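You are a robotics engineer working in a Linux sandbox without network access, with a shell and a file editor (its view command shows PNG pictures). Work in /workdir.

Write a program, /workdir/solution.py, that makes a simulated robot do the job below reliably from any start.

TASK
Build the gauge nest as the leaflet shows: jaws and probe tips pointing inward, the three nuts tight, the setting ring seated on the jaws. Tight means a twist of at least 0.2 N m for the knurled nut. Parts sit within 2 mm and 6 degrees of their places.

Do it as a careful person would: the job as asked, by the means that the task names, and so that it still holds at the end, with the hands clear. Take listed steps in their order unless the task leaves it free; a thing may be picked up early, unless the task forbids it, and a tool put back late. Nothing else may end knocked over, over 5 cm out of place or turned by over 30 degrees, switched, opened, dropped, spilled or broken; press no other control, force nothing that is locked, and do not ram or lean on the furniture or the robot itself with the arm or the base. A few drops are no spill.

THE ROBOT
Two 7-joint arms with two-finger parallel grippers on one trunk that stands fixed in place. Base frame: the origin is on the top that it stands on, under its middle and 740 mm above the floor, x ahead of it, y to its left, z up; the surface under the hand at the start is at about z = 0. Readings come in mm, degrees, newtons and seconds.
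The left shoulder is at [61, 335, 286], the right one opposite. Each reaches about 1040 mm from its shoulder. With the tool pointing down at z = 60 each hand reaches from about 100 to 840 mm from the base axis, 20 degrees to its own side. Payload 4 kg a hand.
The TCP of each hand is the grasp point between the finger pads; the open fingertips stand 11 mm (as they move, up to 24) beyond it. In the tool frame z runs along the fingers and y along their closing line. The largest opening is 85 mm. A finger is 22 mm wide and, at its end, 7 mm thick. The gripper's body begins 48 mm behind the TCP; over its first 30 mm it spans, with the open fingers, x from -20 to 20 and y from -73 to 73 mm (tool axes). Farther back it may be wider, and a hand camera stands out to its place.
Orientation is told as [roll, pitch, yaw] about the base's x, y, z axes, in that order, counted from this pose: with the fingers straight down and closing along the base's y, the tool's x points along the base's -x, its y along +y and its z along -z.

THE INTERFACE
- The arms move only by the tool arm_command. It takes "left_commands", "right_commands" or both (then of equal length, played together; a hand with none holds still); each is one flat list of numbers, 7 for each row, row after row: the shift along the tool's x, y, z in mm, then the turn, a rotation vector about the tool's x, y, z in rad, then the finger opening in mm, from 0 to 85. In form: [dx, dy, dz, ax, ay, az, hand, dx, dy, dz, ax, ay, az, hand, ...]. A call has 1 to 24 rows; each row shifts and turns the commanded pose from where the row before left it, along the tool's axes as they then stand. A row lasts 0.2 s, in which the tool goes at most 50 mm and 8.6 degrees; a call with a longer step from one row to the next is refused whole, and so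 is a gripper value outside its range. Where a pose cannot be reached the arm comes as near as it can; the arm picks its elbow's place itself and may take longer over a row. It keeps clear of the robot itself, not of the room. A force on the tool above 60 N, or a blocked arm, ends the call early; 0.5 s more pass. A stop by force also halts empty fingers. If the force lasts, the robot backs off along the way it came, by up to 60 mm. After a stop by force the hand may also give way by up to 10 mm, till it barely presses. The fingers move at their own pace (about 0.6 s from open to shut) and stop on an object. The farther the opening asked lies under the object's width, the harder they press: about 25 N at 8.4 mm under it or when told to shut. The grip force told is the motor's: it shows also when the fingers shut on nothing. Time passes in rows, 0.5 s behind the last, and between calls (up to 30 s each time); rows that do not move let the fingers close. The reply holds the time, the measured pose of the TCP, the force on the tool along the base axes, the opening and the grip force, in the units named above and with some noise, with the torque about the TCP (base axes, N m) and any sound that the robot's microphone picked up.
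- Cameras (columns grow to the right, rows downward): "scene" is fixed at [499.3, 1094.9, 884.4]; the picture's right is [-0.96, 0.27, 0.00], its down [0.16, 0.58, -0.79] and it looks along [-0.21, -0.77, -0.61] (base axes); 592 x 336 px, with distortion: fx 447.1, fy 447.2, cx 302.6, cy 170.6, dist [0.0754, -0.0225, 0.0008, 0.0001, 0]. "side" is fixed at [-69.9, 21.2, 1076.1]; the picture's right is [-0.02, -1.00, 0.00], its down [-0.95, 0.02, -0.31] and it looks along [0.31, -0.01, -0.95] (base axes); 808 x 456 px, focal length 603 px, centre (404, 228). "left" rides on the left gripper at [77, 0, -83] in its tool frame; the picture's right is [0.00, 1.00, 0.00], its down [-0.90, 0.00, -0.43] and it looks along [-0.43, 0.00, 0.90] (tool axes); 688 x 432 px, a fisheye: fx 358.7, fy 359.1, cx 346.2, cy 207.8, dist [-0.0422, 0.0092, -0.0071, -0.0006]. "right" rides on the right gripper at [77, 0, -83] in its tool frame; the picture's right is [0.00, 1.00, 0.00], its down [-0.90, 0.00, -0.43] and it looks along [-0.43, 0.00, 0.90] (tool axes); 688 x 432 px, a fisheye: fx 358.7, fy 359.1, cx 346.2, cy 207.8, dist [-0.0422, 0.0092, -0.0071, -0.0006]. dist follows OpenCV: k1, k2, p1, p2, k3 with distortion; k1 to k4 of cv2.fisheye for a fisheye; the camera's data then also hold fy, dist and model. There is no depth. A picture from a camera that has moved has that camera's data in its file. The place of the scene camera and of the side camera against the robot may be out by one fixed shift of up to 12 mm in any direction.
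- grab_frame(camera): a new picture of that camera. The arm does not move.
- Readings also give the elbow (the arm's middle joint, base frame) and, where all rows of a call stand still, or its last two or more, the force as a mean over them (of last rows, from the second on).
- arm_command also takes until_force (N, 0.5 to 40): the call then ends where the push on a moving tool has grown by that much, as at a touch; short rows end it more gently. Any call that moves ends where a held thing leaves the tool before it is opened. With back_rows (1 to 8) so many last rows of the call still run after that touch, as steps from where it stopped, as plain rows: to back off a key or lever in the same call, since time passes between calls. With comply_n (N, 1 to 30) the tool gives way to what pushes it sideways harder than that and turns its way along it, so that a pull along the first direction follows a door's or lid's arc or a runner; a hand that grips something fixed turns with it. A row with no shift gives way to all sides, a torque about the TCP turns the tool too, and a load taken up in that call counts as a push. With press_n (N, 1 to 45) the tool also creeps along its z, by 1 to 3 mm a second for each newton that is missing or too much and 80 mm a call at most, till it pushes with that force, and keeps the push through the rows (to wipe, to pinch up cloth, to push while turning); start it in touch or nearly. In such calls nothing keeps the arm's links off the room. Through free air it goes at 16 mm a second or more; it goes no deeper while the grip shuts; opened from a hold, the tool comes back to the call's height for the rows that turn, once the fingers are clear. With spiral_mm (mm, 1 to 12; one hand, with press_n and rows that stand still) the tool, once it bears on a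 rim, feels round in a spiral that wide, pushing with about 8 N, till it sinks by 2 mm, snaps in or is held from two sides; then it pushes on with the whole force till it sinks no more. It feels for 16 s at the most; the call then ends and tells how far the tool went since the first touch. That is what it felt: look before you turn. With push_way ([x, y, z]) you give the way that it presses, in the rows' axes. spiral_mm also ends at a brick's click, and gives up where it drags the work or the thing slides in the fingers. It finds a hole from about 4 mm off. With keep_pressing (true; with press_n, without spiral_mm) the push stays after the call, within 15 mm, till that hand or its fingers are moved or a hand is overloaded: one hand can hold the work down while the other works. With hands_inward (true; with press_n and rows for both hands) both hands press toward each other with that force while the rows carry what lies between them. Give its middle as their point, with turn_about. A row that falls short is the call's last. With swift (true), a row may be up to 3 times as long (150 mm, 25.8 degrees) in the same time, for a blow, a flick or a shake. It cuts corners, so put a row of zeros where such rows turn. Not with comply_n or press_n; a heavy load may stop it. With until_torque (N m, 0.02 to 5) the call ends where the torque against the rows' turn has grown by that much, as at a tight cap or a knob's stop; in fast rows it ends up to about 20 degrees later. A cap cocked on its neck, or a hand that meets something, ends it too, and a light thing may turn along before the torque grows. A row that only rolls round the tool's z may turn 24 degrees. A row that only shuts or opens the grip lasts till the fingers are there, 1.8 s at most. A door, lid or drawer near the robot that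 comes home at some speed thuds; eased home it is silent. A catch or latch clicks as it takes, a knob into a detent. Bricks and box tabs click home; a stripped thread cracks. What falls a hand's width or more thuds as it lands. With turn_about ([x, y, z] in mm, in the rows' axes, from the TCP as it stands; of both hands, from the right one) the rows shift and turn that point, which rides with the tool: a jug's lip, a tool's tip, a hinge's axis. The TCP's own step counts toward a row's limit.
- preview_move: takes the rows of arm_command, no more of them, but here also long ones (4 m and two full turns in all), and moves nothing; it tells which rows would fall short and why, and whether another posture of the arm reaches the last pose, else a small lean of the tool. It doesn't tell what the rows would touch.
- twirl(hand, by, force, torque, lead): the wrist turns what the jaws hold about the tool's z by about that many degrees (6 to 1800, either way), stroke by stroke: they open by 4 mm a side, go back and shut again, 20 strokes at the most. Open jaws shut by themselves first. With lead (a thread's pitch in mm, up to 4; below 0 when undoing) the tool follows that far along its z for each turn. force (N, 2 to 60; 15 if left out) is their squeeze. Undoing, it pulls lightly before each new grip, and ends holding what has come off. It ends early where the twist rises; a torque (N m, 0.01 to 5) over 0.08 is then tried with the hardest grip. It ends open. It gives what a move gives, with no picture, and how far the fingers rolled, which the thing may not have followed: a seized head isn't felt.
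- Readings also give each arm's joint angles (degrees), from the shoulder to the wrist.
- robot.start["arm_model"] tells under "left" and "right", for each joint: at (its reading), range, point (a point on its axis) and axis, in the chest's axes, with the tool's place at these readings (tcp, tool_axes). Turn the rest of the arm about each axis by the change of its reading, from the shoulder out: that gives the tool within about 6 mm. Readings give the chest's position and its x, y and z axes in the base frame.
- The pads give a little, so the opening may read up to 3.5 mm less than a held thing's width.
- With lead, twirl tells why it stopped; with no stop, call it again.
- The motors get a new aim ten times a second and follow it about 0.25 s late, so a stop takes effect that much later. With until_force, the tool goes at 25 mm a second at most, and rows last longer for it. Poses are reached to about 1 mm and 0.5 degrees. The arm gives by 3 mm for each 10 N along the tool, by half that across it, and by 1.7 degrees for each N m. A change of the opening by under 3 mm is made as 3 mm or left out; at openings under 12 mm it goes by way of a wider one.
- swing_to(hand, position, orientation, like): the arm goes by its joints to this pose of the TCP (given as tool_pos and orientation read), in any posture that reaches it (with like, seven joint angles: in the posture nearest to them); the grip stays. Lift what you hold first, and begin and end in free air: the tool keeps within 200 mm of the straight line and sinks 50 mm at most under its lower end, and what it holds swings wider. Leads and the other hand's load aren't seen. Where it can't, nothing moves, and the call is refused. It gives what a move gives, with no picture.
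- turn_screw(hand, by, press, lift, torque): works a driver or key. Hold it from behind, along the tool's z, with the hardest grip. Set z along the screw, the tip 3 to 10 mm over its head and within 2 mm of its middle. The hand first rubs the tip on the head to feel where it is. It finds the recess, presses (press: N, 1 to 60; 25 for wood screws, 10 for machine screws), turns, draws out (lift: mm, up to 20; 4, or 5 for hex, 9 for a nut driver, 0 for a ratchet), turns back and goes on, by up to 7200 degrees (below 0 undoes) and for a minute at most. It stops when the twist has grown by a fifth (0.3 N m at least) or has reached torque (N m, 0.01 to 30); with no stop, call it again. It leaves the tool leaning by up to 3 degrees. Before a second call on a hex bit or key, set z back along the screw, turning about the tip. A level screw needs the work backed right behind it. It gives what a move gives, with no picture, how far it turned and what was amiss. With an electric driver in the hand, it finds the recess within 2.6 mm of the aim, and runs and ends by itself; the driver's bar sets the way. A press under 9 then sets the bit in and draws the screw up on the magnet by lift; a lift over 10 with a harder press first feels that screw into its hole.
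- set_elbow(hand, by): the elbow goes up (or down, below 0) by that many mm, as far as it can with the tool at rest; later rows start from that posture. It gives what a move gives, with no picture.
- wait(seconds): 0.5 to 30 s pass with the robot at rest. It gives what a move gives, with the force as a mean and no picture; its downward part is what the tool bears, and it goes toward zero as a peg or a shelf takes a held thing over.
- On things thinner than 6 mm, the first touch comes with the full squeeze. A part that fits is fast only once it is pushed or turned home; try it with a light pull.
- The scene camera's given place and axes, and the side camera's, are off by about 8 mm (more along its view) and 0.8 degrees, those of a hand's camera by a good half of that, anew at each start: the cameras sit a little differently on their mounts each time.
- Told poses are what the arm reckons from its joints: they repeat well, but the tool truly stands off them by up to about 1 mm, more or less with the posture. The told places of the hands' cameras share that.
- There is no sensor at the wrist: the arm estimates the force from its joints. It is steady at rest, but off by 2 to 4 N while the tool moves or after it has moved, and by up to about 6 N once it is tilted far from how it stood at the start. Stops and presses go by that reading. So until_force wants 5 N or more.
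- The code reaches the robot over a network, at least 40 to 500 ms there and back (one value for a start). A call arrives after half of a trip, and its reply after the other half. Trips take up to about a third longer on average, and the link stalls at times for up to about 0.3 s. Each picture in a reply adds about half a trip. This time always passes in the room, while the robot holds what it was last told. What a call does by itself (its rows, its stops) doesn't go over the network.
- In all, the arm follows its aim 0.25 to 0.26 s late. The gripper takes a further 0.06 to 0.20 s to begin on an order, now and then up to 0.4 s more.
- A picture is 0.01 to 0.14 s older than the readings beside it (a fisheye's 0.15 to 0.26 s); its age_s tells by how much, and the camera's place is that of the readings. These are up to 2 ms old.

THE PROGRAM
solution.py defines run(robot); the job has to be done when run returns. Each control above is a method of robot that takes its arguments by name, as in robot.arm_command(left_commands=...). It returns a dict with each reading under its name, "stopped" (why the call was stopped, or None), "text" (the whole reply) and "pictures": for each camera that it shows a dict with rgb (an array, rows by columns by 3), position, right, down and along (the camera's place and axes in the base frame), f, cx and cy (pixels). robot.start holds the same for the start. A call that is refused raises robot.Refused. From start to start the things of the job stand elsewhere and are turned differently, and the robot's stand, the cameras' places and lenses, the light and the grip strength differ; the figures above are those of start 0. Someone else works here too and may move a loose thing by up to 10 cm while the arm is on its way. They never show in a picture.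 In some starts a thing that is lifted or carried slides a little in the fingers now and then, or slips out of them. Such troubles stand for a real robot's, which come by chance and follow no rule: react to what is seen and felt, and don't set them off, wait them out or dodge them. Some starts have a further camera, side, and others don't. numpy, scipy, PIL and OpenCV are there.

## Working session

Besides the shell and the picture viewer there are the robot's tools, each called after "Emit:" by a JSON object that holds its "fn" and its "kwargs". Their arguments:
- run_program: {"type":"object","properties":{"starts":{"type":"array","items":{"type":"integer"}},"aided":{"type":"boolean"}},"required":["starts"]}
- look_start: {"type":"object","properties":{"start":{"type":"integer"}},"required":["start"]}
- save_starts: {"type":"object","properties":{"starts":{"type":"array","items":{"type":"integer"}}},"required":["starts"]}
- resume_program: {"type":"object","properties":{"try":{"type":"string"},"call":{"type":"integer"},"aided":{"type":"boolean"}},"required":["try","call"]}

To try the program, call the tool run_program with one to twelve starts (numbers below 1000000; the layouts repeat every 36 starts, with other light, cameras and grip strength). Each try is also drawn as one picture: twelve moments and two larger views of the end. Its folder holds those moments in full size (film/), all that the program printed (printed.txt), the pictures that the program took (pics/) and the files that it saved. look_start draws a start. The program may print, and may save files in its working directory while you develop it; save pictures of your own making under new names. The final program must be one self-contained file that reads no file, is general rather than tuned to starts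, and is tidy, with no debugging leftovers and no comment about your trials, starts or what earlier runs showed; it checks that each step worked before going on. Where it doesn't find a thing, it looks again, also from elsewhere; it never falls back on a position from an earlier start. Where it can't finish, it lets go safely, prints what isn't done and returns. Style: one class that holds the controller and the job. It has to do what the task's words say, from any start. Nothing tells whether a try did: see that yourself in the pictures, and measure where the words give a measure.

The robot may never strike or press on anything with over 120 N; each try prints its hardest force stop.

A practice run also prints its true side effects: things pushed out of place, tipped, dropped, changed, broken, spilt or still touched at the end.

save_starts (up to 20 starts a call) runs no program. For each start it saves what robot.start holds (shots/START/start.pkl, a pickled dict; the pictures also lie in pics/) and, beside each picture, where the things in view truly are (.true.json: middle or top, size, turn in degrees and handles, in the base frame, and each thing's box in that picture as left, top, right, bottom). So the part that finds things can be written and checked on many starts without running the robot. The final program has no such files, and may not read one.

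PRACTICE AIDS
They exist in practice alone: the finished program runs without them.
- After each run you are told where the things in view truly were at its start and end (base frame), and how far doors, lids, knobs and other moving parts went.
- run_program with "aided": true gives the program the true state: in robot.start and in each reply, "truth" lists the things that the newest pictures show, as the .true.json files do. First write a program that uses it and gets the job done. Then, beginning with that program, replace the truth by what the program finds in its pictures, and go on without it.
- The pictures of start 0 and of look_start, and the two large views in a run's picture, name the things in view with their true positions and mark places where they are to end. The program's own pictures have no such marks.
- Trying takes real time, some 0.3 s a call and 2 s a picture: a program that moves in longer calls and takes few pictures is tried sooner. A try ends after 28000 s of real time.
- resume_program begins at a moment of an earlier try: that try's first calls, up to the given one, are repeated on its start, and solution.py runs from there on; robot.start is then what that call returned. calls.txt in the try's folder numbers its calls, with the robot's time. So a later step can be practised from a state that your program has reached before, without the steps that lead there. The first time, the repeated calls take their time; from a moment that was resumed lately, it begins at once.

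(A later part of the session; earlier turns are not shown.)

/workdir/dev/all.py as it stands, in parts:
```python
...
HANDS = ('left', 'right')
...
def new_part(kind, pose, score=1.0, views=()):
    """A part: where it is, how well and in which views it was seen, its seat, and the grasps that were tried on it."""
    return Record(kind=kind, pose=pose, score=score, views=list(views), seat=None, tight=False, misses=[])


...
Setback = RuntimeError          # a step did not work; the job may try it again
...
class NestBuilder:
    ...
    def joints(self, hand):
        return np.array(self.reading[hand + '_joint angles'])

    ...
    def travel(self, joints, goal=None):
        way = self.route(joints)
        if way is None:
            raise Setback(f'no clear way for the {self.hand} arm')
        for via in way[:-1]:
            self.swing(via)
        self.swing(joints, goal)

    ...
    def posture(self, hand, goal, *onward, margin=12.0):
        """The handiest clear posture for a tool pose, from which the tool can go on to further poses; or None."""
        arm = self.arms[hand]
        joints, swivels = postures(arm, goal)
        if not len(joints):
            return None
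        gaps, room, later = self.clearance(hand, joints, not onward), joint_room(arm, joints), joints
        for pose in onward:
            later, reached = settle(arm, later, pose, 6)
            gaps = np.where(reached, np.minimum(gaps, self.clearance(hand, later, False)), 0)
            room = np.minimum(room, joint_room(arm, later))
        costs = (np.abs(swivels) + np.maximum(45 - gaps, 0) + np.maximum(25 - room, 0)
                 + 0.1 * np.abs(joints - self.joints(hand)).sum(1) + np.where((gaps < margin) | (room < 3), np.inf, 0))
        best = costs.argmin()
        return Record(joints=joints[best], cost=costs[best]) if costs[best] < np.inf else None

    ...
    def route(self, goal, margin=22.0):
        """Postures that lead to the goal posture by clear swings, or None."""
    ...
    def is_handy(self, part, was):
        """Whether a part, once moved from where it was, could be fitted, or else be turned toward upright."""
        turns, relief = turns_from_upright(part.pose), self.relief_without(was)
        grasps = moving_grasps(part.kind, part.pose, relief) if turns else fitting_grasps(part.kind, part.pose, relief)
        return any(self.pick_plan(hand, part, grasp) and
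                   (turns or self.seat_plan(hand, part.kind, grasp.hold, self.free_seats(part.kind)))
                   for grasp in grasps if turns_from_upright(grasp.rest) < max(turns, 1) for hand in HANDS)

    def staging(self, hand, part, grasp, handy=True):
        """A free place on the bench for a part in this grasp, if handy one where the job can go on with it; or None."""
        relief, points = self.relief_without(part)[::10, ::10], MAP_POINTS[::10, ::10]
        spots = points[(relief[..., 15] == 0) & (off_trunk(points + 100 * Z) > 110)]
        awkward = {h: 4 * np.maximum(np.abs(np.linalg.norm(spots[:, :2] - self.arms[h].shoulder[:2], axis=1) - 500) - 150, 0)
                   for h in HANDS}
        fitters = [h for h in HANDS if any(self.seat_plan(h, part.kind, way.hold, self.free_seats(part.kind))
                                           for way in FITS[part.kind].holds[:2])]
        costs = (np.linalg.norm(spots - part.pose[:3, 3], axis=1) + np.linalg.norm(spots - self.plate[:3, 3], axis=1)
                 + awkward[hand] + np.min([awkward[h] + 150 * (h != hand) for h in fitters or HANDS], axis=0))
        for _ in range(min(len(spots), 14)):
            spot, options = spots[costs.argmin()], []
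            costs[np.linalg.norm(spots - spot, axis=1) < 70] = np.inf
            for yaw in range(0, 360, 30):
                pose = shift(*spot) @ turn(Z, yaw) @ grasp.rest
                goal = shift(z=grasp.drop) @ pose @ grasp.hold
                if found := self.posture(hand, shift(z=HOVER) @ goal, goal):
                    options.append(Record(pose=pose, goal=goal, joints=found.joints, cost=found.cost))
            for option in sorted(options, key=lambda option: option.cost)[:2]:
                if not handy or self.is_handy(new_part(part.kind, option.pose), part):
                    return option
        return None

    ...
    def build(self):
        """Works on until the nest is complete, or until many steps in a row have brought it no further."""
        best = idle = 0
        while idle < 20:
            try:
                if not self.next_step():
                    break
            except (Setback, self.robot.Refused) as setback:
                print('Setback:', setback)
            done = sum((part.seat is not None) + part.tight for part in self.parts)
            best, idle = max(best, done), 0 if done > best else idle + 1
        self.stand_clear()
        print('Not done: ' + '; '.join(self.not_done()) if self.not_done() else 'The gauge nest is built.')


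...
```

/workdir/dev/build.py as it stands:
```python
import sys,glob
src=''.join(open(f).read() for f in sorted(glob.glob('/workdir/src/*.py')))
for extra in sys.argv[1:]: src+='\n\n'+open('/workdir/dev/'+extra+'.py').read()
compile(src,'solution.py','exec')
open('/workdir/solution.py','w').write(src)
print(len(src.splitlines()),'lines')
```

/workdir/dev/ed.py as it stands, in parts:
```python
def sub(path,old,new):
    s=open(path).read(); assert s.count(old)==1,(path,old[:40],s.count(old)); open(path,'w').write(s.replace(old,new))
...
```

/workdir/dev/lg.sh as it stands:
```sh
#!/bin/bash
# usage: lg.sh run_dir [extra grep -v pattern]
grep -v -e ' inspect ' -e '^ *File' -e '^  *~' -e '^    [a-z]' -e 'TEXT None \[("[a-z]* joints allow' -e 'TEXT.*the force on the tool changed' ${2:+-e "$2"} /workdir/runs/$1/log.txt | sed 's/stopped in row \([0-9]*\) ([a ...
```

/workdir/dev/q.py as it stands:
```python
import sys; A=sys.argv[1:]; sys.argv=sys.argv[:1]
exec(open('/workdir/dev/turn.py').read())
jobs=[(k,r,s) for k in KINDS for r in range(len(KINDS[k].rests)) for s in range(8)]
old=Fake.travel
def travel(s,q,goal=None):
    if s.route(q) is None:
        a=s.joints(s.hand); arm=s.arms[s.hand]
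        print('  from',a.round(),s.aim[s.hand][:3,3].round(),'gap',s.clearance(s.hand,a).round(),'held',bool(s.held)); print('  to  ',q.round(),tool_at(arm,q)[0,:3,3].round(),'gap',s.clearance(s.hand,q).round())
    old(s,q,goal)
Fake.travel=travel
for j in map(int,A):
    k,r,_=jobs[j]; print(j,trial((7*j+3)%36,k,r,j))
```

```bash
cd /workdir && cat dev/ed.py && python3 - <<'E'
exec(open('dev/ed.py').read())
sub(G,"""        if way is None:
            raise Setback(f'no clear way""","""        if way is None:
            self.refused[self.hand].append(joints)
            raise Setback(f'no clear way""")
sub(G,"""        costs = (np.abs(swivels) + np.maximum(45 - gaps, 0) + np.maximum(25 - room, 0)
""","""        costs = (np.abs(swivels) + np.maximum(45 - gaps, 0) + np.maximum(25 - room, 0) + 3 * np.maximum(joints[:, 0] - 95, 0)
""")
sub(J,"""                if not handy or self.is_handy(new_part(part.kind, option.pose), part):
                    return option""","""                if not handy or self.is_handy(new_part(part.kind, option.pose), part):
                    if not self.held or self.route(option.joints):
                        return option""")
sub(J,"""            best, idle = max(best, done), 0 if done > best else idle + 1
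""","""            idle += 1
            if done > best:
                best, idle, self.refused = done, 0, {hand: [] for hand in HANDS}
""")
E
OMP_NUM_THREADS=1 python3 dev/q.py 9 21 26 29 39 57 58 91 94 100
```

```text
def sub(path,old,new):
    s=open(path).read(); assert s.count(old)==1,(path,old[:40],s.count(old)); open(path,'w').write(s.replace(old,new))
def between(path,a,b,new):
    s=open(path).read(); i=s.index(a); j=s.index(b,i); open(path,'w').write(s[:i]+new+s[j:])
J,G,F,S,FI,H,P='src/i_job.py','src/g_motion.py','src/f_grasp.py','src/h_stock.py','src/f_find.py','dev/h3.py','dev/plan.py'
9 (True, '30 jaw r1 [295. 240.] z12 4s j[t26 w49 c386 u1] j[t26 w49 c88 u0] j')
21 (True, '6 jaw r2 [400. 130.] z12 1s j[t27 w49 c126 u0] j')
26 (True, '5 jaw r3 [225. 344.] z0 5s j[t26 w22 c359 u1] j[t26 w22 c76 u0] j')
29 (True, '26 jaw r3 [358. 356.] z0 4s Lj[t26 w22 c372 u1] Lj[t26 w22 c74 u0] Lj')
39 (True, '24 jaw r4 [183.  79.] z12 1s j[t26 w22 c95 u0] j')
57 (True, '6 nut r1 [ 134. -141.] z0 7s n[t26 w26 c410 u1] n[t26 w26 c92 u0] n')
58 (True, '13 nut r1 [ 429. -269.] z0 6s p[t0 w14 c56 u0] n[t26 w26 c395 u1] n[t26 w26 c104 u0] n')
91 (True, '28 cradle r2 [ 410. -260.] z0 4s c[t27 w46 c381 u1] c[t26 w46 c104 u0] c')
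94 (True, '13 cradle r2 [420. -57.] z0 5s p[t0 w14 c56 u0] c[t26 w24 c360 u1] c[t26 w24 c93 u0] c')
100 (True, '19 cradle r3 [ 205. -193.] z12 5s c[t36 w24 c418 u1] c[t26 w24 c90 u0] c')
```

```bash
cd /workdir && : > dev/mode.txt && python3 dev/build.py base h3
```

```text
2008 lines
```

Emit:
{"fn": "run_program", "kwargs": {"starts": [11,13,28,30,34,37,39,40,41,42]}}

```text
start 11: the program ran to its end; ended at 1381 s after 692 calls; force stops 0; side effects: none; picture: runs/022_start11/film.png
truly, at the start (base frame, mm): stepped jaw middle [224.0, -398.0, 12.0], turned -151.0 degrees; probe cradle middle [601.0, -867.0, 18.0], turned 94.0 degrees; gauge probe middle [250.0, -971.0, 7.0], turned -83.0 degrees; stepped jaw middle [363.0, -339.0, 12.0], turned 82.0 degrees; probe cradle middle [482.0, -915.0, 18.0], turned -64.0 degrees; gauge probe middle [323.0, -645.0, 7.0], turned -95.0 degrees; stepped jaw middle [355.0, -273.0, 12.0], turned -22.0 degrees; probe cradle middle [394.0, -749.0, 18.0], turned -35.0 degrees; gauge probe middle [177.0, -614.0, 7.0], turned -49.0 degrees; setting ring middle [175.0, -715.0, 13.0], turned 92.0 degrees; knurled nut middle [492.0, -996.0, 7.0], turned 106.0 degrees; knurled nut middle [388.0, -664.0, 7.0], turned -145.0 degrees; knurled nut middle [489.0, -848.0, 7.0], turned 57.0 degrees; cage ring middle [403.0, 37.0, 6.0], turned 180.0 degrees; leaflet middle [587.0, 0.0, 133.0], turned -90.0 degrees; rubber boot middle [393.0, -172.0, 35.0], turned 180.0 degrees
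truly, at the end (base frame, mm): stepped jaw middle [390.0, -488.0, 24.0], turned 0.0 degrees; probe cradle middle [260.0, -488.0, 30.0], turned -180.0 degrees; gauge probe middle [258.0, -489.0, 39.0], turned -180.0 degrees; stepped jaw middle [311.0, -443.0, 24.0], turned 120.0 degrees; probe cradle middle [377.0, -420.0, 30.0], turned 60.0 degrees; gauge probe middle [378.0, -557.0, 39.0], turned -60.0 degrees; stepped jaw middle [311.0, -534.0, 24.0], turned -120.0 degrees; probe cradle middle [377.0, -556.0, 30.0], turned -60.0 degrees; gauge probe middle [378.0, -418.0, 39.0], turned 60.0 degrees; setting ring middle [338.0, -488.0, 39.0], turned 122.0 degrees; knurled nut middle [306.0, -544.0, 33.0], turned 51.0 degrees; knurled nut middle [402.0, -488.0, 33.0], turned -155.0 degrees; knurled nut middle [306.0, -433.0, 33.0], turned 18.0 degrees; dust plug middle [313.0, 295.0, 15.0], turned 180.0 degrees; ball cage middle [368.0, 210.0, 9.0], turned -98.0 degrees; outer race middle [263.0, 210.0, 13.0], turned -78.0 degrees
Setback: a jaw slipped out of the fingers
The gauge nest is built.

start 13: the program ran to its end; ended at 1388 s after 735 calls; force stops 0; side effects: none; picture: runs/022_start13/film.png
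truly, at the start (base frame, mm): stepped jaw middle [391.0, 270.0, 12.0], turned -79.0 degrees; probe cradle middle [539.0, -292.0, 18.0], turned 164.0 degrees; gauge probe middle [256.0, 15.0, 12.0], turned -120.0 degrees; stepped jaw middle [436.0, -31.0, 12.0], turned 17.0 degrees; probe cradle middle [264.0, -450.0, 18.0], turned -148.0 degrees; gauge probe middle [99.0, -163.0, 7.0], turned -79.0 degrees; stepped jaw middle [440.0, 34.0, 12.0], turned -141.0 degrees; probe cradle middle [393.0, -470.0, 18.0], turned -171.0 degrees; gauge probe middle [158.0, -51.0, 7.0], turned -80.0 degrees; setting ring middle [390.0, -151.0, 13.0], turned 144.0 degrees; knurled nut middle [464.0, -317.0, 7.0], turned 59.0 degrees; knurled nut middle [135.0, -369.0, 7.0], turned -22.0 degrees; knurled nut middle [407.0, -269.0, 7.0], turned 37.0 degrees; leaflet middle [593.0, -32.0, 133.0], turned -87.0 degrees; probe rest middle [293.0, -282.0, 11.0], turned -90.0 degrees; rubber boot middle [393.0, 428.0, 35.0], turned 180.0 degrees
truly, at the end (base frame, mm): stepped jaw middle [312.0, 67.0, 24.0], turned -120.0 degrees; probe cradle middle [377.0, 180.0, 30.0], turned -119.0 degrees; gauge probe middle [378.0, 43.0, 39.0], turned -60.0 degrees; stepped jaw middle [312.0, 157.0, 24.0], turned 120.0 degrees; probe cradle middle [260.0, 112.0, 30.0], turned 0.0 degrees; gauge probe middle [378.0, 180.0, 39.0], turned 61.0 degrees; stepped jaw middle [391.0, 112.0, 24.0], turned 0.0 degrees; probe cradle middle [377.0, 44.0, 30.0], turned 120.0 degrees; gauge probe middle [259.0, 111.0, 39.0], turned -180.0 degrees; setting ring middle [338.0, 112.0, 39.0], turned 174.0 degrees; knurled nut middle [402.0, 112.0, 33.0], turned 65.0 degrees; knurled nut middle [306.0,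 56.0, 33.0], turned 118.0 degrees; knurled nut middle [306.0, 167.0, 33.0], turned -17.0 degrees; outer race middle [263.0, 810.0, 13.0], turned -78.0 degrees; probe rest middle [293.0, -282.0, 11.0], turned -90.0 degrees; ball cage middle [368.0, 810.0, 9.0], turned -98.0 degrees
Setback: a probe lies otherwise than it seemed from afar
Setback: a nut slipped out of the fingers
The gauge nest is built.

start 28: the program ran to its end; ended at 1329 s after 676 calls; force stops 0; side effects: none; picture: runs/022_start28/film.png
truly, at the start (base frame, mm): stepped jaw middle [397.0, 325.0, 12.0], turned -12.0 degrees; probe cradle middle [390.0, -352.0, 18.0], turned -144.0 degrees; gauge probe middle [250.0, -475.0, 7.0], turned 34.0 degrees; stepped jaw middle [164.0, 284.0, 12.0], turned 55.0 degrees; probe cradle middle [512.0, -273.0, 18.0], turned 111.0 degrees; gauge probe middle [229.0, -76.0, 7.0], turned 128.0 degrees; stepped jaw middle [185.0, 154.0, 12.0], turned 56.0 degrees; probe cradle middle [155.0, -58.0, 18.0], turned 63.0 degrees; gauge probe middle [421.0, -288.0, 7.0], turned -171.0 degrees; setting ring middle [318.0, -180.0, 13.0], turned 151.0 degrees; knurled nut middle [413.0, -52.0, 7.0], turned 135.0 degrees; knurled nut middle [167.0, -196.0, 7.0], turned -2.0 degrees; knurled nut middle [365.0, -437.0, 7.0], turned -35.0 degrees; leaflet middle [594.0, 5.0, 133.0], turned -97.0 degrees; probe rest middle [293.0, -282.0, 11.0], turned -90.0 degrees; rubber boot middle [393.0, 428.0, 35.0], turned 180.0 degrees
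truly, at the end (base frame, mm): stepped jaw middle [311.0, 66.0, 24.0], turned -120.0 degrees; probe cradle middle [377.0, 45.0, 30.0], turned -60.0 degrees; gauge probe middle [258.0, 112.0, 39.0], turned -180.0 degrees; stepped jaw middle [311.0, 157.0, 24.0], turned 121.0 degrees; probe cradle middle [377.0, 180.0, 30.0], turned -120.0 degrees; gauge probe middle [378.0, 181.0, 39.0], turned 60.0 degrees; stepped jaw middle [390.0, 112.0, 24.0], turned 0.0 degrees; probe cradle middle [260.0, 112.0, 30.0], turned -180.0 degrees; gauge probe middle [378.0, 43.0, 39.0], turned -60.0 degrees; setting ring middle [338.0, 112.0, 39.0], turned -179.0 degrees; knurled nut middle [306.0, 56.0, 33.0], turned 69.0 degrees; knurled nut middle [402.0, 112.0, 33.0], turned -51.0 degrees; knurled nut middle [306.0, 167.0, 33.0], turned -69.0 degrees; outer race middle [263.0, 810.0, 13.0], turned -78.0 degrees; probe rest middle [293.0, -282.0, 11.0], turned -90.0 degrees; dust plug middle [313.0, 895.0, 15.0], turned 180.0 degrees
The gauge nest is built.

start 30: the program ran to its end; ended at 1570 s after 697 calls; force stops 0; side effects: none; picture: runs/022_start30/film.png
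truly, at the start (base frame, mm): stepped jaw middle [192.0, 318.0, 12.0], turned -35.0 degrees; probe cradle middle [121.0, -153.0, 18.0], turned 86.0 degrees; gauge probe middle [382.0, 20.0, 7.0], turned -87.0 degrees; stepped jaw middle [499.0, 349.0, 12.0], turned -149.0 degrees; probe cradle middle [64.0, 173.0, 18.0], turned -154.0 degrees; gauge probe middle [396.0, -274.0, 7.0], turned -58.0 degrees; stepped jaw middle [162.0, 236.0, 12.0], turned -140.0 degrees; probe cradle middle [471.0, -191.0, 18.0], turned 172.0 degrees; gauge probe middle [293.0, -346.0, 7.0], turned -112.0 degrees; setting ring middle [243.0, 0.0, 13.0], turned -80.0 degrees; knurled nut middle [389.0, -108.0, 7.0], turned -34.0 degrees; knurled nut middle [329.0, 46.0, 7.0], turned -49.0 degrees; knurled nut middle [392.0, -200.0, 7.0], turned 75.0 degrees; leaflet middle [565.0, 70.0, 133.0], turned -94.0 degrees; rubber boot middle [343.0, 478.0, 35.0], turned 180.0 degrees; leaflet middle [537.0, 650.0, 133.0], turned -90.0 degrees
truly, at the end (base frame, mm): stepped jaw middle [340.0, 162.0, 23.0], turned 0.0 degrees; probe cradle middle [327.0, 230.0, 30.0], turned -121.0 degrees; gauge probe middle [328.0, 94.0, 39.0], turned -60.0 degrees; stepped jaw middle [262.0, 116.0, 24.0], turned -120.0 degrees; probe cradle middle [210.0, 162.0, 30.0], turned 0.0 degrees; gauge probe middle [328.0, 232.0, 39.0], turned 59.0 degrees; stepped jaw middle [262.0, 208.0, 24.0], turned 120.0 degrees; probe cradle middle [327.0, 94.0, 30.0], turned -60.0 degrees; gauge probe middle [208.0, 162.0, 39.0], turned 180.0 degrees; setting ring middle [288.0, 162.0, 39.0], turned -65.0 degrees; knurled nut middle [256.0, 106.0, 33.0], turned -73.0 degrees; knurled nut middle [256.0, 217.0,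 33.0], turned 101.0 degrees; knurled nut middle [352.0, 162.0, 33.0], turned 38.0 degrees; probe rest middle [243.0, -232.0, 11.0], turned -90.0 degrees; inner race middle [350.0, 775.0, 17.0], turned -70.0 degrees; ball cage middle [318.0, 860.0, 9.0], turned -98.0 degrees
Setback: the fingers did not close on a jaw
Setback: a jaw is no longer where it was seen
Setback: a probe slipped out of the fingers
The gauge nest is built.

start 34: the program ran to its end; ended at 1426 s after 728 calls; force stops 0; side effects: none; picture: runs/022_start34/film.png
truly, at the start (base frame, mm): stepped jaw middle [442.0, 351.0, 12.0], turned 23.0 degrees; probe cradle middle [269.0, -273.0, 18.0], turned 165.0 degrees; gauge probe middle [517.0, -178.0, 7.0], turned 57.0 degrees; stepped jaw middle [332.0, 428.0, 12.0], turned -166.0 degrees; probe cradle middle [373.0, 80.0, 18.0], turned 53.0 degrees; gauge probe middle [468.0, 59.0, 7.0], turned -151.0 degrees; stepped jaw middle [154.0, 230.0, 12.0], turned -82.0 degrees; probe cradle middle [172.0, 108.0, 18.0], turned 17.0 degrees; gauge probe middle [310.0, -381.0, 7.0], turned -131.0 degrees; setting ring middle [152.0, -5.0, 13.0], turned 125.0 degrees; knurled nut middle [379.0, -41.0, 7.0], turned 67.0 degrees; knurled nut middle [439.0, -80.0, 7.0], turned 157.0 degrees; knurled nut middle [467.0, -279.0, 7.0], turned -122.0 degrees; rubber boot middle [393.0, 528.0, 35.0], turned 180.0 degrees; leaflet middle [587.0, 700.0, 133.0], turned -90.0 degrees; steel ball middle [297.0, 553.0, 16.0], turned 180.0 degrees
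truly, at the end (base frame, mm): stepped jaw middle [390.0, 212.0, 24.0], turned 0.0 degrees; probe cradle middle [260.0, 212.0, 30.0], turned 180.0 degrees; gauge probe middle [378.0, 143.0, 39.0], turned -60.0 degrees; stepped jaw middle [312.0, 166.0, 24.0], turned -120.0 degrees; probe cradle middle [377.0, 145.0, 30.0], turned 120.0 degrees; gauge probe middle [259.0, 212.0, 39.0], turned 180.0 degrees; stepped jaw middle [312.0, 257.0, 24.0], turned 120.0 degrees; probe cradle middle [377.0, 279.0, 30.0], turned 60.0 degrees; gauge probe middle [379.0, 281.0, 39.0], turned 60.0 degrees; setting ring middle [338.0, 212.0, 39.0], turned 155.0 degrees; knurled nut middle [306.0, 156.0, 33.0], turned 46.0 degrees; knurled nut middle [402.0, 212.0, 33.0], turned -88.0 degrees; knurled nut middle [306.0, 267.0, 33.0], turned -83.0 degrees; probe rest middle [293.0, -182.0, 11.0], turned -90.0 degrees; outer race middle [263.0, 910.0, 13.0], turned -78.0 degrees; steel ball middle [229.0, 517.0, 16.0], turned 180.0 degrees
Setback: a jaw slipped out of the fingers
The gauge nest is built.

start 37: the program ran to its end; ended at 1334 s after 678 calls; force stops 0; side effects: none; picture: runs/022_start37/film.png
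truly, at the start (base frame, mm): stepped jaw middle [498.0, 411.0, 12.0], turned -115.0 degrees; probe cradle middle [412.0, -220.0, 18.0], turned -167.0 degrees; gauge probe middle [150.0, -214.0, 7.0], turned 159.0 degrees; stepped jaw middle [375.0, 376.0, 12.0], turned 135.0 degrees; probe cradle middle [464.0, -38.0, 18.0], turned 161.0 degrees; gauge probe middle [210.0, -6.0, 7.0], turned -51.0 degrees; stepped jaw middle [210.0, 380.0, 12.0], turned 173.0 degrees; probe cradle middle [341.0, 43.0, 18.0], turned -90.0 degrees; gauge probe middle [279.0, -265.0, 7.0], turned -133.0 degrees; setting ring middle [93.0, -124.0, 13.0], turned 176.0 degrees; knurled nut middle [370.0, -74.0, 7.0], turned 12.0 degrees; knurled nut middle [478.0, 71.0, 7.0], turned 117.0 degrees; knurled nut middle [299.0, -58.0, 7.0], turned -125.0 degrees; leaflet middle [587.0, 700.0, 133.0], turned -90.0 degrees; rubber boot middle [393.0, 528.0, 35.0], turned 180.0 degrees; cage ring middle [403.0, 737.0, 6.0], turned 180.0 degrees
truly, at the end (base frame, mm): stepped jaw middle [312.0, 166.0, 24.0], turned -120.0 degrees; probe cradle middle [260.0, 212.0, 30.0], turned -180.0 degrees; gauge probe middle [378.0, 280.0, 39.0], turned 62.0 degrees; stepped jaw middle [312.0, 257.0, 24.0], turned 120.0 degrees; probe cradle middle [377.0, 145.0, 30.0], turned -60.0 degrees; gauge probe middle [377.0, 144.0, 39.0], turned -60.0 degrees; stepped jaw middle [390.0, 212.0, 24.0], turned 0.0 degrees; probe cradle middle [377.0, 280.0, 30.0], turned 62.0 degrees; gauge probe middle [258.0, 212.0, 39.0], turned -180.0 degrees; setting ring middle [338.0, 212.0, 39.0], turned -124.0 degrees; knurled nut middle [306.0, 267.0, 33.0], turned -40.0 degrees; knurled nut middle [306.0, 156.0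, 33.0], turned 145.0 degrees; knurled nut middle [402.0, 212.0, 33.0], turned -7.0 degrees; probe rest middle [293.0, -182.0, 11.0], turned -90.0 degrees; outer race middle [263.0, 910.0, 13.0], turned -78.0 degrees; steel ball middle [229.0, 553.0, 16.0], turned 180.0 degrees
Setback: a probe is no longer where it was seen
The gauge nest is built.

start 39: the program ran to its end; ended at 1418 s after 728 calls; force stops 0; side effects: none; picture: runs/022_start39/film.png
truly, at the start (base frame, mm): stepped jaw middle [168.0, -225.0, 12.0], turned -45.0 degrees; probe cradle middle [485.0, -206.0, 18.0], turned -131.0 degrees; gauge probe middle [158.0, -507.0, 7.0], turned -47.0 degrees; stepped jaw middle [175.0, -350.0, 12.0], turned -80.0 degrees; probe cradle middle [453.0, -439.0, 18.0], turned 22.0 degrees; gauge probe middle [382.0, -553.0, 7.0], turned 145.0 degrees; stepped jaw middle [452.0, -134.0, 12.0], turned 80.0 degrees; probe cradle middle [147.0, -777.0, 18.0], turned 110.0 degrees; gauge probe middle [319.0, -772.0, 7.0], turned 110.0 degrees; setting ring middle [300.0, -449.0, 13.0], turned -102.0 degrees; knurled nut middle [59.0, -568.0, 7.0], turned 170.0 degrees; knurled nut middle [442.0, -711.0, 7.0], turned 43.0 degrees; knurled nut middle [280.0, -561.0, 7.0], turned 23.0 degrees; rubber boot middle [393.0, 28.0, 35.0], turned 180.0 degrees; steel ball middle [297.0, 17.0, 16.0], turned 180.0 degrees; steel ball middle [263.0, 17.0, 16.0], turned 180.0 degrees
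truly, at the end (base frame, mm): stepped jaw middle [312.0, -334.0, 24.0], turned -120.0 degrees; probe cradle middle [377.0, -220.0, 30.0], turned 61.0 degrees; gauge probe middle [258.0, -288.0, 39.0], turned 180.0 degrees; stepped jaw middle [312.0, -243.0, 24.0], turned 120.0 degrees; probe cradle middle [377.0, -355.0, 30.0], turned -60.0 degrees; gauge probe middle [377.0, -219.0, 39.0], turned 61.0 degrees; stepped jaw middle [390.0, -288.0, 24.0], turned 1.0 degrees; probe cradle middle [260.0, -288.0, 30.0], turned 0.0 degrees; gauge probe middle [378.0, -357.0, 39.0], turned -59.0 degrees; setting ring middle [338.0, -288.0, 39.0], turned -101.0 degrees; knurled nut middle [306.0, -344.0, 33.0], turned 72.0 degrees; knurled nut middle [306.0, -233.0, 33.0], turned 31.0 degrees; knurled nut middle [402.0, -288.0, 33.0], turned -46.0 degrees; leaflet middle [587.0, 200.0, 133.0], turned -90.0 degrees; probe rest middle [293.0, -682.0, 11.0], turned -90.0 degrees; steel ball middle [297.0, 53.0, 16.0], turned 180.0 degrees
Setback: the fingers did not close on a jaw
Setback: a jaw is no longer where it was seen
Setback: no way to grasp a nut
The gauge nest is built.

start 40: the program ran to its end; ended at 1480 s after 691 calls; force stops 0; side effects: none; picture: runs/022_start40/film.png
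truly, at the start (base frame, mm): stepped jaw middle [302.0, -350.0, 12.0], turned -93.0 degrees; probe cradle middle [442.0, -777.0, 18.0], turned -134.0 degrees; gauge probe middle [343.0, -699.0, 7.0], turned 177.0 degrees; stepped jaw middle [427.0, -303.0, 12.0], turned -84.0 degrees; probe cradle middle [88.0, -882.0, 18.0], turned -123.0 degrees; gauge probe middle [169.0, -838.0, 7.0], turned 63.0 degrees; stepped jaw middle [206.0, -395.0, 12.0], turned 66.0 degrees; probe cradle middle [361.0, -791.0, 18.0], turned 5.0 degrees; gauge probe middle [340.0, -1093.0, 7.0], turned -7.0 degrees; setting ring middle [133.0, -629.0, 13.0], turned -116.0 degrees; knurled nut middle [388.0, -1006.0, 7.0], turned 36.0 degrees; knurled nut middle [462.0, -631.0, 7.0], turned -24.0 degrees; knurled nut middle [222.0, -735.0, 7.0], turned -35.0 degrees; rubber boot middle [393.0, -172.0, 35.0], turned 180.0 degrees; leaflet middle [587.0, 0.0, 133.0], turned -90.0 degrees; steel ball middle [297.0, -147.0, 16.0], turned 180.0 degrees
truly, at the end (base frame, mm): stepped jaw middle [311.0, -443.0, 24.0], turned 120.0 degrees; probe cradle middle [260.0, -488.0, 30.0], turned -180.0 degrees; gauge probe middle [378.0, -556.0, 39.0], turned -60.0 degrees; stepped jaw middle [312.0, -533.0, 24.0], turned -120.0 degrees; probe cradle middle [377.0, -556.0, 30.0], turned -60.0 degrees; gauge probe middle [378.0, -419.0, 39.0], turned 60.0 degrees; stepped jaw middle [390.0, -488.0, 24.0], turned 0.0 degrees; probe cradle middle [377.0, -420.0, 30.0], turned 60.0 degrees; gauge probe middle [258.0, -488.0, 39.0], turned -180.0 degrees; setting ring middle [338.0, -488.0, 39.0], turned -86.0 degrees; knurled nut middle [306.0, -544.0, 33.0], turned 2.0 degrees; knurled nut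 middle [306.0, -433.0, 33.0], turned -59.0 degrees; knurled nut middle [402.0, -488.0, 33.0], turned -22.0 degrees; thumb nut middle [253.0, 545.0, 7.0], turned 180.0 degrees; thumb nut middle [253.0, 615.0, 7.0], turned 180.0 degrees; dust plug middle [313.0, 295.0, 15.0], turned 180.0 degrees
Setback: the fingers did not close on a probe
Setback: a probe is no longer where it was seen
The gauge nest is built.

start 41: the program ran to its end; ended at 1692 s after 562 calls; force stops 0; side effects: none; picture: runs/022_start41/film.png
truly, at the start (base frame, mm): stepped jaw middle [354.0, 382.0, 12.0], turned -26.0 degrees; probe cradle middle [235.0, -6.0, 18.0], turned 38.0 degrees; gauge probe middle [118.0, -182.0, 7.0], turned 72.0 degrees; stepped jaw middle [257.0, 401.0, 12.0], turned 106.0 degrees; probe cradle middle [367.0, 36.0, 18.0], turned -54.0 degrees; gauge probe middle [434.0, -184.0, 7.0], turned 15.0 degrees; stepped jaw middle [462.0, 167.0, 12.0], turned -134.0 degrees; probe cradle middle [424.0, -88.0, 18.0], turned -74.0 degrees; gauge probe middle [464.0, 64.0, 7.0], turned 136.0 degrees; setting ring middle [181.0, 106.0, 13.0], turned -104.0 degrees; knurled nut middle [283.0, -353.0, 7.0], turned 139.0 degrees; knurled nut middle [41.0, -162.0, 7.0], turned 155.0 degrees; knurled nut middle [372.0, -387.0, 7.0], turned -127.0 degrees; rubber boot middle [393.0, 528.0, 35.0], turned 180.0 degrees; steel ball middle [297.0, 517.0, 16.0], turned 180.0 degrees; steel ball middle [297.0, 553.0, 16.0], turned 180.0 degrees
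truly, at the end (base frame, mm): stepped jaw middle [312.0, 166.0, 24.0], turned -120.0 degrees; probe cradle middle [235.0, -7.0, 18.0], turned 37.0 degrees; gauge probe middle [118.0, -182.0, 7.0], turned 72.0 degrees; stepped jaw middle [390.0, 212.0, 24.0], turned 0.0 degrees; probe cradle middle [367.0, 36.0, 18.0], turned -54.0 degrees; gauge probe middle [434.0, -184.0, 7.0], turned 15.0 degrees; stepped jaw middle [312.0, 258.0, 24.0], turned 120.0 degrees; probe cradle middle [424.0, -88.0, 18.0], turned -74.0 degrees; gauge probe middle [464.0, 64.0, 7.0], turned 136.0 degrees; setting ring middle [181.0, 106.0, 13.0], turned -104.0 degrees; knurled nut middle [402.0, 212.0, 33.0], turned 140.0 degrees; knurled nut middle [320.0, -40.0, 7.0], turned 69.0 degrees; knurled nut middle [306.0, 156.0, 33.0], turned -128.0 degrees; probe rest middle [293.0, -182.0, 11.0], turned -90.0 degrees; steel ball middle [229.0, 553.0, 16.0], turned 180.0 degrees; steel ball middle [263.0, 553.0, 16.0], turned 180.0 degrees
Setback: the fingers did not get down around a jaw
Setback: a nut slipped out of the fingers
Setback: a nut is no longer where it was seen
Setback: a nut is no longer where it was seen
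Setback: a nut slipped out of the fingers
Setback: a nut lies otherwise than it seemed from afar
Setback: no way to grasp a nut
Setback: no way to grasp a nut
Setback: no way to grasp a nut
Setback: no way to grasp a nut
Setback: no way to grasp a nut
Setback: no way to grasp a nut
Setback: no way to grasp a nut
Setback: no way to grasp a nut
Setback: no way to grasp a nut
Setback: no way to grasp a nut
Setback: no way to grasp a nut
Setback: no way to grasp a nut
Setback: no way to grasp a nut
Setback: no way to grasp a nut
Setback: no way to grasp a nut
Setback: no way to grasp a nut
Setback: no way to grasp a nut
Setback: no way to grasp a nut
Setback: no way to grasp a nut
Not done: 1 x fit a nut; 3 x fit a cradle; 3 x fit a probe; 1 x fit a ring; 1 x tighten a nut

start 42: the program ran to its end; ended at 1706 s after 783 calls; force stops 0; side effects: none; picture: runs/022_start42/film.png
truly, at the start (base frame, mm): stepped jaw middle [343.0, 345.0, 12.0], turned -6.0 degrees; probe cradle middle [419.0, -27.0, 18.0], turned -48.0 degrees; gauge probe middle [483.0, -35.0, 7.0], turned 88.0 degrees; stepped jaw middle [471.0, 277.0, 12.0], turned -24.0 degrees; probe cradle middle [361.0, -169.0, 18.0], turned -11.0 degrees; gauge probe middle [383.0, -323.0, 7.0], turned -16.0 degrees; stepped jaw middle [454.0, 84.0, 12.0], turned -9.0 degrees; probe cradle middle [243.0, -97.0, 18.0], turned 156.0 degrees; gauge probe middle [457.0, -195.0, 7.0], turned -137.0 degrees; setting ring middle [189.0, 62.0, 13.0], turned -152.0 degrees; knurled nut middle [152.0, -178.0, 7.0], turned -129.0 degrees; knurled nut middle [503.0, -288.0, 7.0], turned 123.0 degrees; knurled nut middle [343.0, -54.0, 7.0], turned -83.0 degrees; rubber boot middle [393.0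, 478.0, 35.0], turned 180.0 degrees; leaflet middle [587.0, 650.0, 133.0], turned -90.0 degrees; steel ball middle [297.0, 503.0, 16.0], turned 180.0 degrees
truly, at the end (base frame, mm): stepped jaw middle [390.0, 162.0, 24.0], turned 0.0 degrees; probe cradle middle [260.0, 162.0, 30.0], turned 0.0 degrees; gauge probe middle [504.0, -41.0, 7.0], turned 86.0 degrees; stepped jaw middle [312.0, 117.0, 24.0], turned -120.0 degrees; probe cradle middle [377.0, 95.0, 30.0], turned 120.0 degrees; gauge probe middle [378.0, 94.0, 39.0], turned -60.0 degrees; stepped jaw middle [312.0, 208.0, 24.0], turned 120.0 degrees; probe cradle middle [377.0, 229.0, 30.0], turned -120.0 degrees; gauge probe middle [259.0, 162.0, 39.0], turned -180.0 degrees; setting ring middle [338.0, 163.0, 39.0], turned -167.0 degrees; knurled nut middle [306.0, 106.0, 33.0], turned -106.0 degrees; knurled nut middle [402.0, 162.0, 33.0], turned -129.0 degrees; knurled nut middle [306.0, 217.0, 33.0], turned -27.0 degrees; probe rest middle [293.0, -232.0, 11.0], turned -90.0 degrees; steel ball middle [229.0, 503.0, 16.0], turned 180.0 degrees; inner race middle [400.0, 775.0, 17.0], turned -70.0 degrees
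Setback: a jaw slipped out of the fingers
Setback: a jaw slipped out of the fingers
Setback: a nut slipped out of the fingers
Setback: the fingers did not close on a nut
Setback: a nut is no longer where it was seen
Setback: a probe slipped out of the fingers
The gauge nest is built.
```

```bash
cd /workdir && W=170 bash dev/lg.sh 022_start42 '  run ' | tail -48; echo; W=170 bash dev/lg.sh 022_start41 '  run ' | grep -n '' | sed -n '45,85p'
```

```text
[697 1546s] PICK left probe [458 -195 7.] tilt 0 w 14 cost 71 seat 1
[701 1553s] refine probe [-0.3 0 0 0 0 -0.5] 1.25
[705 1561s] lifted F [-1 1 -2.] Mz -0.19 w 14.0 err [-0.2 -0.1 -0.5] 
[709 1567s] hold [-0.3 -0.5 1 0 1.6 -0.1] sup 0.61
[709 1567s] plate [0 -1.9 0.4 0 0 -0.2] sup 0.99
[711 1571s] touch [260 161.1 57.1] w 14.0
[711 1571s] lower True [-0.1 0.2 0.6 0.2 -0.1 -0.2]
[711 1571s] release [260 161 40.] 1
[715 1575s] sits probe 1.52
[715 1575s] PICK right probe [382 -323 7.] tilt 0 w 14 cost 170 seat 2
[717 1588s] park left [135 753 320.] [-104.2 20.3 -34.2 83 11.1 80.4 169.7]
[722 1600s] refine probe [-0.6 -1.4 0 0 0 0] 1.54
[726 1606s] lifted F [-1 -1 0.] Mz -0.39 w 14.0 err [-0.2 -0.2 -0.3] 
[730 1614s] hold [-0.1 0.3 -0.3 0 -0.6 0.1] sup 0.75
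[730 1614s] plate [-0.5 -0.6 0.3 0.1 0 0] sup 0.75
[732 1618s] touch [377.5 95 57.9] w 14.0
[732 1618s] lower True [0.1 -0.2 0.8 0.2 -0.2 0]
[732 1618s] release [377 95 39.] 2
[736 1622s] sits probe 1.82
[736 1622s] PICK right probe [485 -36 7.] tilt 0 w 14 cost 37 MOVE
[740 1626s] refine probe [0.9 0.4 0 0 0 -0.9] 0.79
[744 1634s] TEXT stop@4 the held thing left the tool; the comma []
[744 1634s] SETBACK a probe slipped out of the fingers
[750 1644s] sits probe 1.05
[756 1657s] sits cradle 1.3
[756 1657s] sits cradle 1.19
[756 1657s] sits cradle 1.17
[756 1657s] sits probe 1.58
[756 1657s] sits probe 1.79
[756 1657s] sits probe 0.8
[756 1657s] PICK right ring [189 62 0.] tilt 0 w 80 cost 40 seat 0
[760 1663s] refine ring [-0.3 0.1 0 0 0 0] 1.23
[764 1670s] lifted F [1 0 -5.] Mz -0.26 w 80.1 err [-0.2 0.2 -0.1] 
[769 1676s] hold [0.1 0.3 0 0 -0.3 0] sup 0.72
[769 1676s] plate [-0.3 -0.5 0.1 0 0 -0.2] sup 0.93
[771 1679s] touch [338.1 162.2 50.3] w 80.1
[771 1679s] lower True [0 0.2 -0.2 -0.1 -0.2 -0.2]
[771 1679s] release [338 162 26.] 0
[775 1683s] sits ring 1.43
[781 1694s] sits cradle 1.3
[781 1694s] sits cradle 1.22
[781 1694s] sits cradle 1.16
[781 1694s] sits probe 1.65
[781 1694s] sits probe 1.7
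[781 1694s] sits probe 0.87
[781 1694s] sits ring 1.47
[783 1705s] park right [345 -380 320.] [-99.6 -6.9 -79.3 104.7 -7 76.6 -167.9]
[783 1705s] END [] cpu 136.104181967

45:[120 292s] SETBACK a nut slipped out of the fingers
46:[126 304s] sits nut 0.19
47:[126 304s] sits nut 0.2
48:[126 304s] sits nut 0.23
49:[126 304s] sits nut 0.33
50:[126 304s] sits nut 0.42
51:[126 304s] sits nut 0.44
52:[126 304s] sits nut 0.34
53:[126 304s] sits nut 0.35
54:[126 304s] sits nut 0.39
55:[126 304s] refine nut [0.3 0 0 0 0 0] 1.25 [0 0 -1 26.]
56:[132 318s] sits jaw 1.11
57:[132 318s] sits jaw 1.05
58:[132 318s] sits jaw 1.14
59:[132 318s] PICK left nut [424 176 26.] tilt 54 w 26 cost 410 MOVE
60:[136 332s] refine nut [0 0 0 0 0 0.] 0.39 [0 0 -1 26.]
61:[136 332s] SETBACK a nut is no longer where it was seen
62:[144 348s] sits nut 0.28
63:[144 348s] sits nut 0.36
64:[144 348s] sits nut 0.39
65:[144 348s] sits nut None
66:[144 348s] sits nut None
67:[144 348s] sits nut None
68:[144 348s] sits nut 0.23
69:[144 348s] sits nut 0.21
70:[144 348s] sits nut 0.36
71:[144 348s] refine nut [-0.1 -0.5 0 0 0 -0] 1.07 [0 0 -1 26.]
72:[144 348s] refine nut [0 0 0 0 0 0.] 0.0 [-1 0 0 12.7]
73:[144 348s] PICK left nut [424 176 26.] tilt 54 w 26 cost 407 MOVE
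74:[148 364s] refine nut [0 0 0 0 0 0.] 0.42 [0 0 -1 26.]
75:[148 364s] SETBACK a nut is no longer where it was seen
76:[156 380s] sits nut 0.29
77:[156 380s] sits nut 0.33
78:[156 380s] sits nut 0.35
79:[156 380s] sits nut None
80:[156 380s] sits nut None
81:[156 380s] sits nut None
82:[156 380s] sits nut 0.22
83:[156 380s] sits nut 0.25
84:[156 380s] sits nut 0.32
85:[156 380s] refine nut [-0.6 -0.5 0 0 0 -0] 1.07 [0 0 -1 26.]
```

```bash
cd /workdir && cat src/b_shape1.py | sed -n '60,141p'; cat runs/02[12]*/log.txt | grep -o 'sits [a-z]* [0-9.]*' | awk '{k=$2; b=int($3*10)/10; c[k" "b]++} END{for(x in c) print x, c[x]}' | sort -k1,1 -k2n | awk '{a[$1]=a[$1]" "$2":"$3} END{for(k in a) print k, a[k]}'
```

```text
    shape = boss_shape()
    add_rod(shape, (0, 0, 4.5), Z, 12.7, 8, ends=(0,))
    for rim, bore in ((3.3, 0.1), (13.9, 12.5)):
        add_circle(shape, (0, 0, rim), Z, 11.9)
        add_circle(shape, (0, 0, bore), Z, 3.3, 0.7)
    shape.corners.append(circle((0, 0, 14), Z, 11.9, np.arange(20) / 20)[0])
    return shape


def cradle_shape():
    shape, half, end, inner, floor = new_shape(), 11.8, 22.85, 14.85, 12.0
    post = [(half, 35.2), (7.3, 35.2), (4.3, 31.3), (4.3, 23.3)]
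    fork = post + [(-y, z) for y, z in post[::-1]]
    for side in (-1, 1):
        add_loop(shape, np.array([(side * end, y, z) for y, z in fork + [(-half, 0), (half, 0)]]))
        add_loop(shape, np.array([(side * inner, y, z) for y, z in fork + [(-half, floor), (half, floor)]]))
        for y, z in fork:
            add_line(shape, (side * inner, y, z), (side * end, y, z))
        add_line(shape, (-end, side * half, 0), (end, side * half, 0))
        add_line(shape, (-inner, side * half, floor), (inner, side * half, floor))
        for z in (0, floor):
            add_circle(shape, (side * CRADLE_HOLES, 0, z), Z, 2.95, 0.8)
        add_solid(shape, box_corners((side * inner, side * end), (-half, half), (0, 23.3)))
        for flank in (-1, 1):
            add_solid(shape, [(side * x, flank * y, z) for x in (inner, end)
                              for y, z in post[:3] + [(4.3, 0), (half, 0)]])
    add_solid(shape, box_corners((-end, end), (-half, half), (0, floor)))
    return shape


def probe_shape():
    shape = new_shape()
    for start, end, radius, ends in ((-35.6, -26.5, 5.4, (0, 1)), (-26.5, -13.5, 3.75, ()),
                                     (-13.5, 13.5, 6.9, (0, 1)), (13.5, 25.7, 3.75, (1,)), (25.7, 33.2, 2.0, (1,))):
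        add_rod(shape, (start, 0, 0), X, radius, end - start, ends=ends)
    return shape


def ring_shape():
    shape = new_shape()
    for z in (0, 26):
        for radius in (39.3, 30.6):
            add_circle(shape, (0, 0, z), Z, radius, 3)
    shape.rods.append((np.zeros(3), Z, 40.0, spaced(26, 3) * 26))
    for k in range(12):
        add_solid(shape, np.vstack([circle((0, 0, z), Z, radius, np.array([k, k + 1]) / 12)[0]
                                    for z in (0, 26) for radius in (39.3, 31.6)]))
    return shape


PLATE_RIM, PLATE, NUT_BOSS = rim_shape(), plate_shape(), boss_shape()
SHAPES = {'jaw': jaw_shape(), 'nut': nut_shape(), 'cradle': cradle_shape(), 'probe': probe_shape(),
          'ring': ring_shape()}


def seats_of(kind):
    """The places of this kind of part in the plate's frame."""
    if kind == 'ring':
        return [shift(z=PLATE_TOP + JAW_STEP)]
    first, radius, level = {'jaw': (0, JAW_CIRCLE, 0), 'nut': (0, STUD_CIRCLE, JAW_STEP),
                            'cradle': (60, CRADLE_CIRCLE, 0), 'probe': (60, CRADLE_CIRCLE, PROBE_LEVEL)}[kind]
    return [turn(Z, first + 120 * k) @ shift(radius, 0, PLATE_TOP + level) @ turn(Z, 180) for k in range(3)]


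# ---------------------------------------------------------------- the gripper, in tool axes

def tip_reach(opening):
    """How far the fingertips stand beyond the TCP."""
    return float(np.interp(opening, [0, 14, 26, 40, 60, 72, 85], [24.1, 24.0, 23.8, 22.5, 18.8, 15.5, 10.7]))


def finger_screens(opening):
    """Solids that cover the gripper, as far as its camera sees it."""
    half, tip, solids = opening / 2, tip_reach(opening), []
    for side in (-1, 1):
        solids.append(solid_of(box_corners((-11.7, 11.7), (side * (half + 0.3), side * (half + 8)), (tip - 40, tip + 1))))
        solids.append(solid_of(box_corners((-10, 10), (side * (half + 5), side * (half + 17)), (tip - 45, tip - 5))))
        solids.append(solid_of(box_corners((-23, 23), (side * (half - 2), side * (half + 34)), (-90, tip - 36))))
    solids.append(solid_of(box_corners((-26, 26), (-60, 60), (-90, -38))))
    return solids


cradle  0:22 0.1:7 0.2:2 0.4:30 1:11 1.1:68 1.2:21 1.3:2
nut  0:50 0.1:3 0.2:23 0.3:14 0.4:14 0.5:4 0.6:1 0.7:2 0.8:2 0.9:8 1:28 1.1:39 1.2:2
jaw  0.1:10 0.2:1 0.8:2 0.9:18 1:38 1.1:14 1.2:1
ring  1.2:6 1.3:7 1.4:8 1.5:5
probe  0:5 0.8:2 1:1 1.2:1 1.3:1 1.4:3 1.5:22 1.6:21 1.7:28 1.8:8
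```

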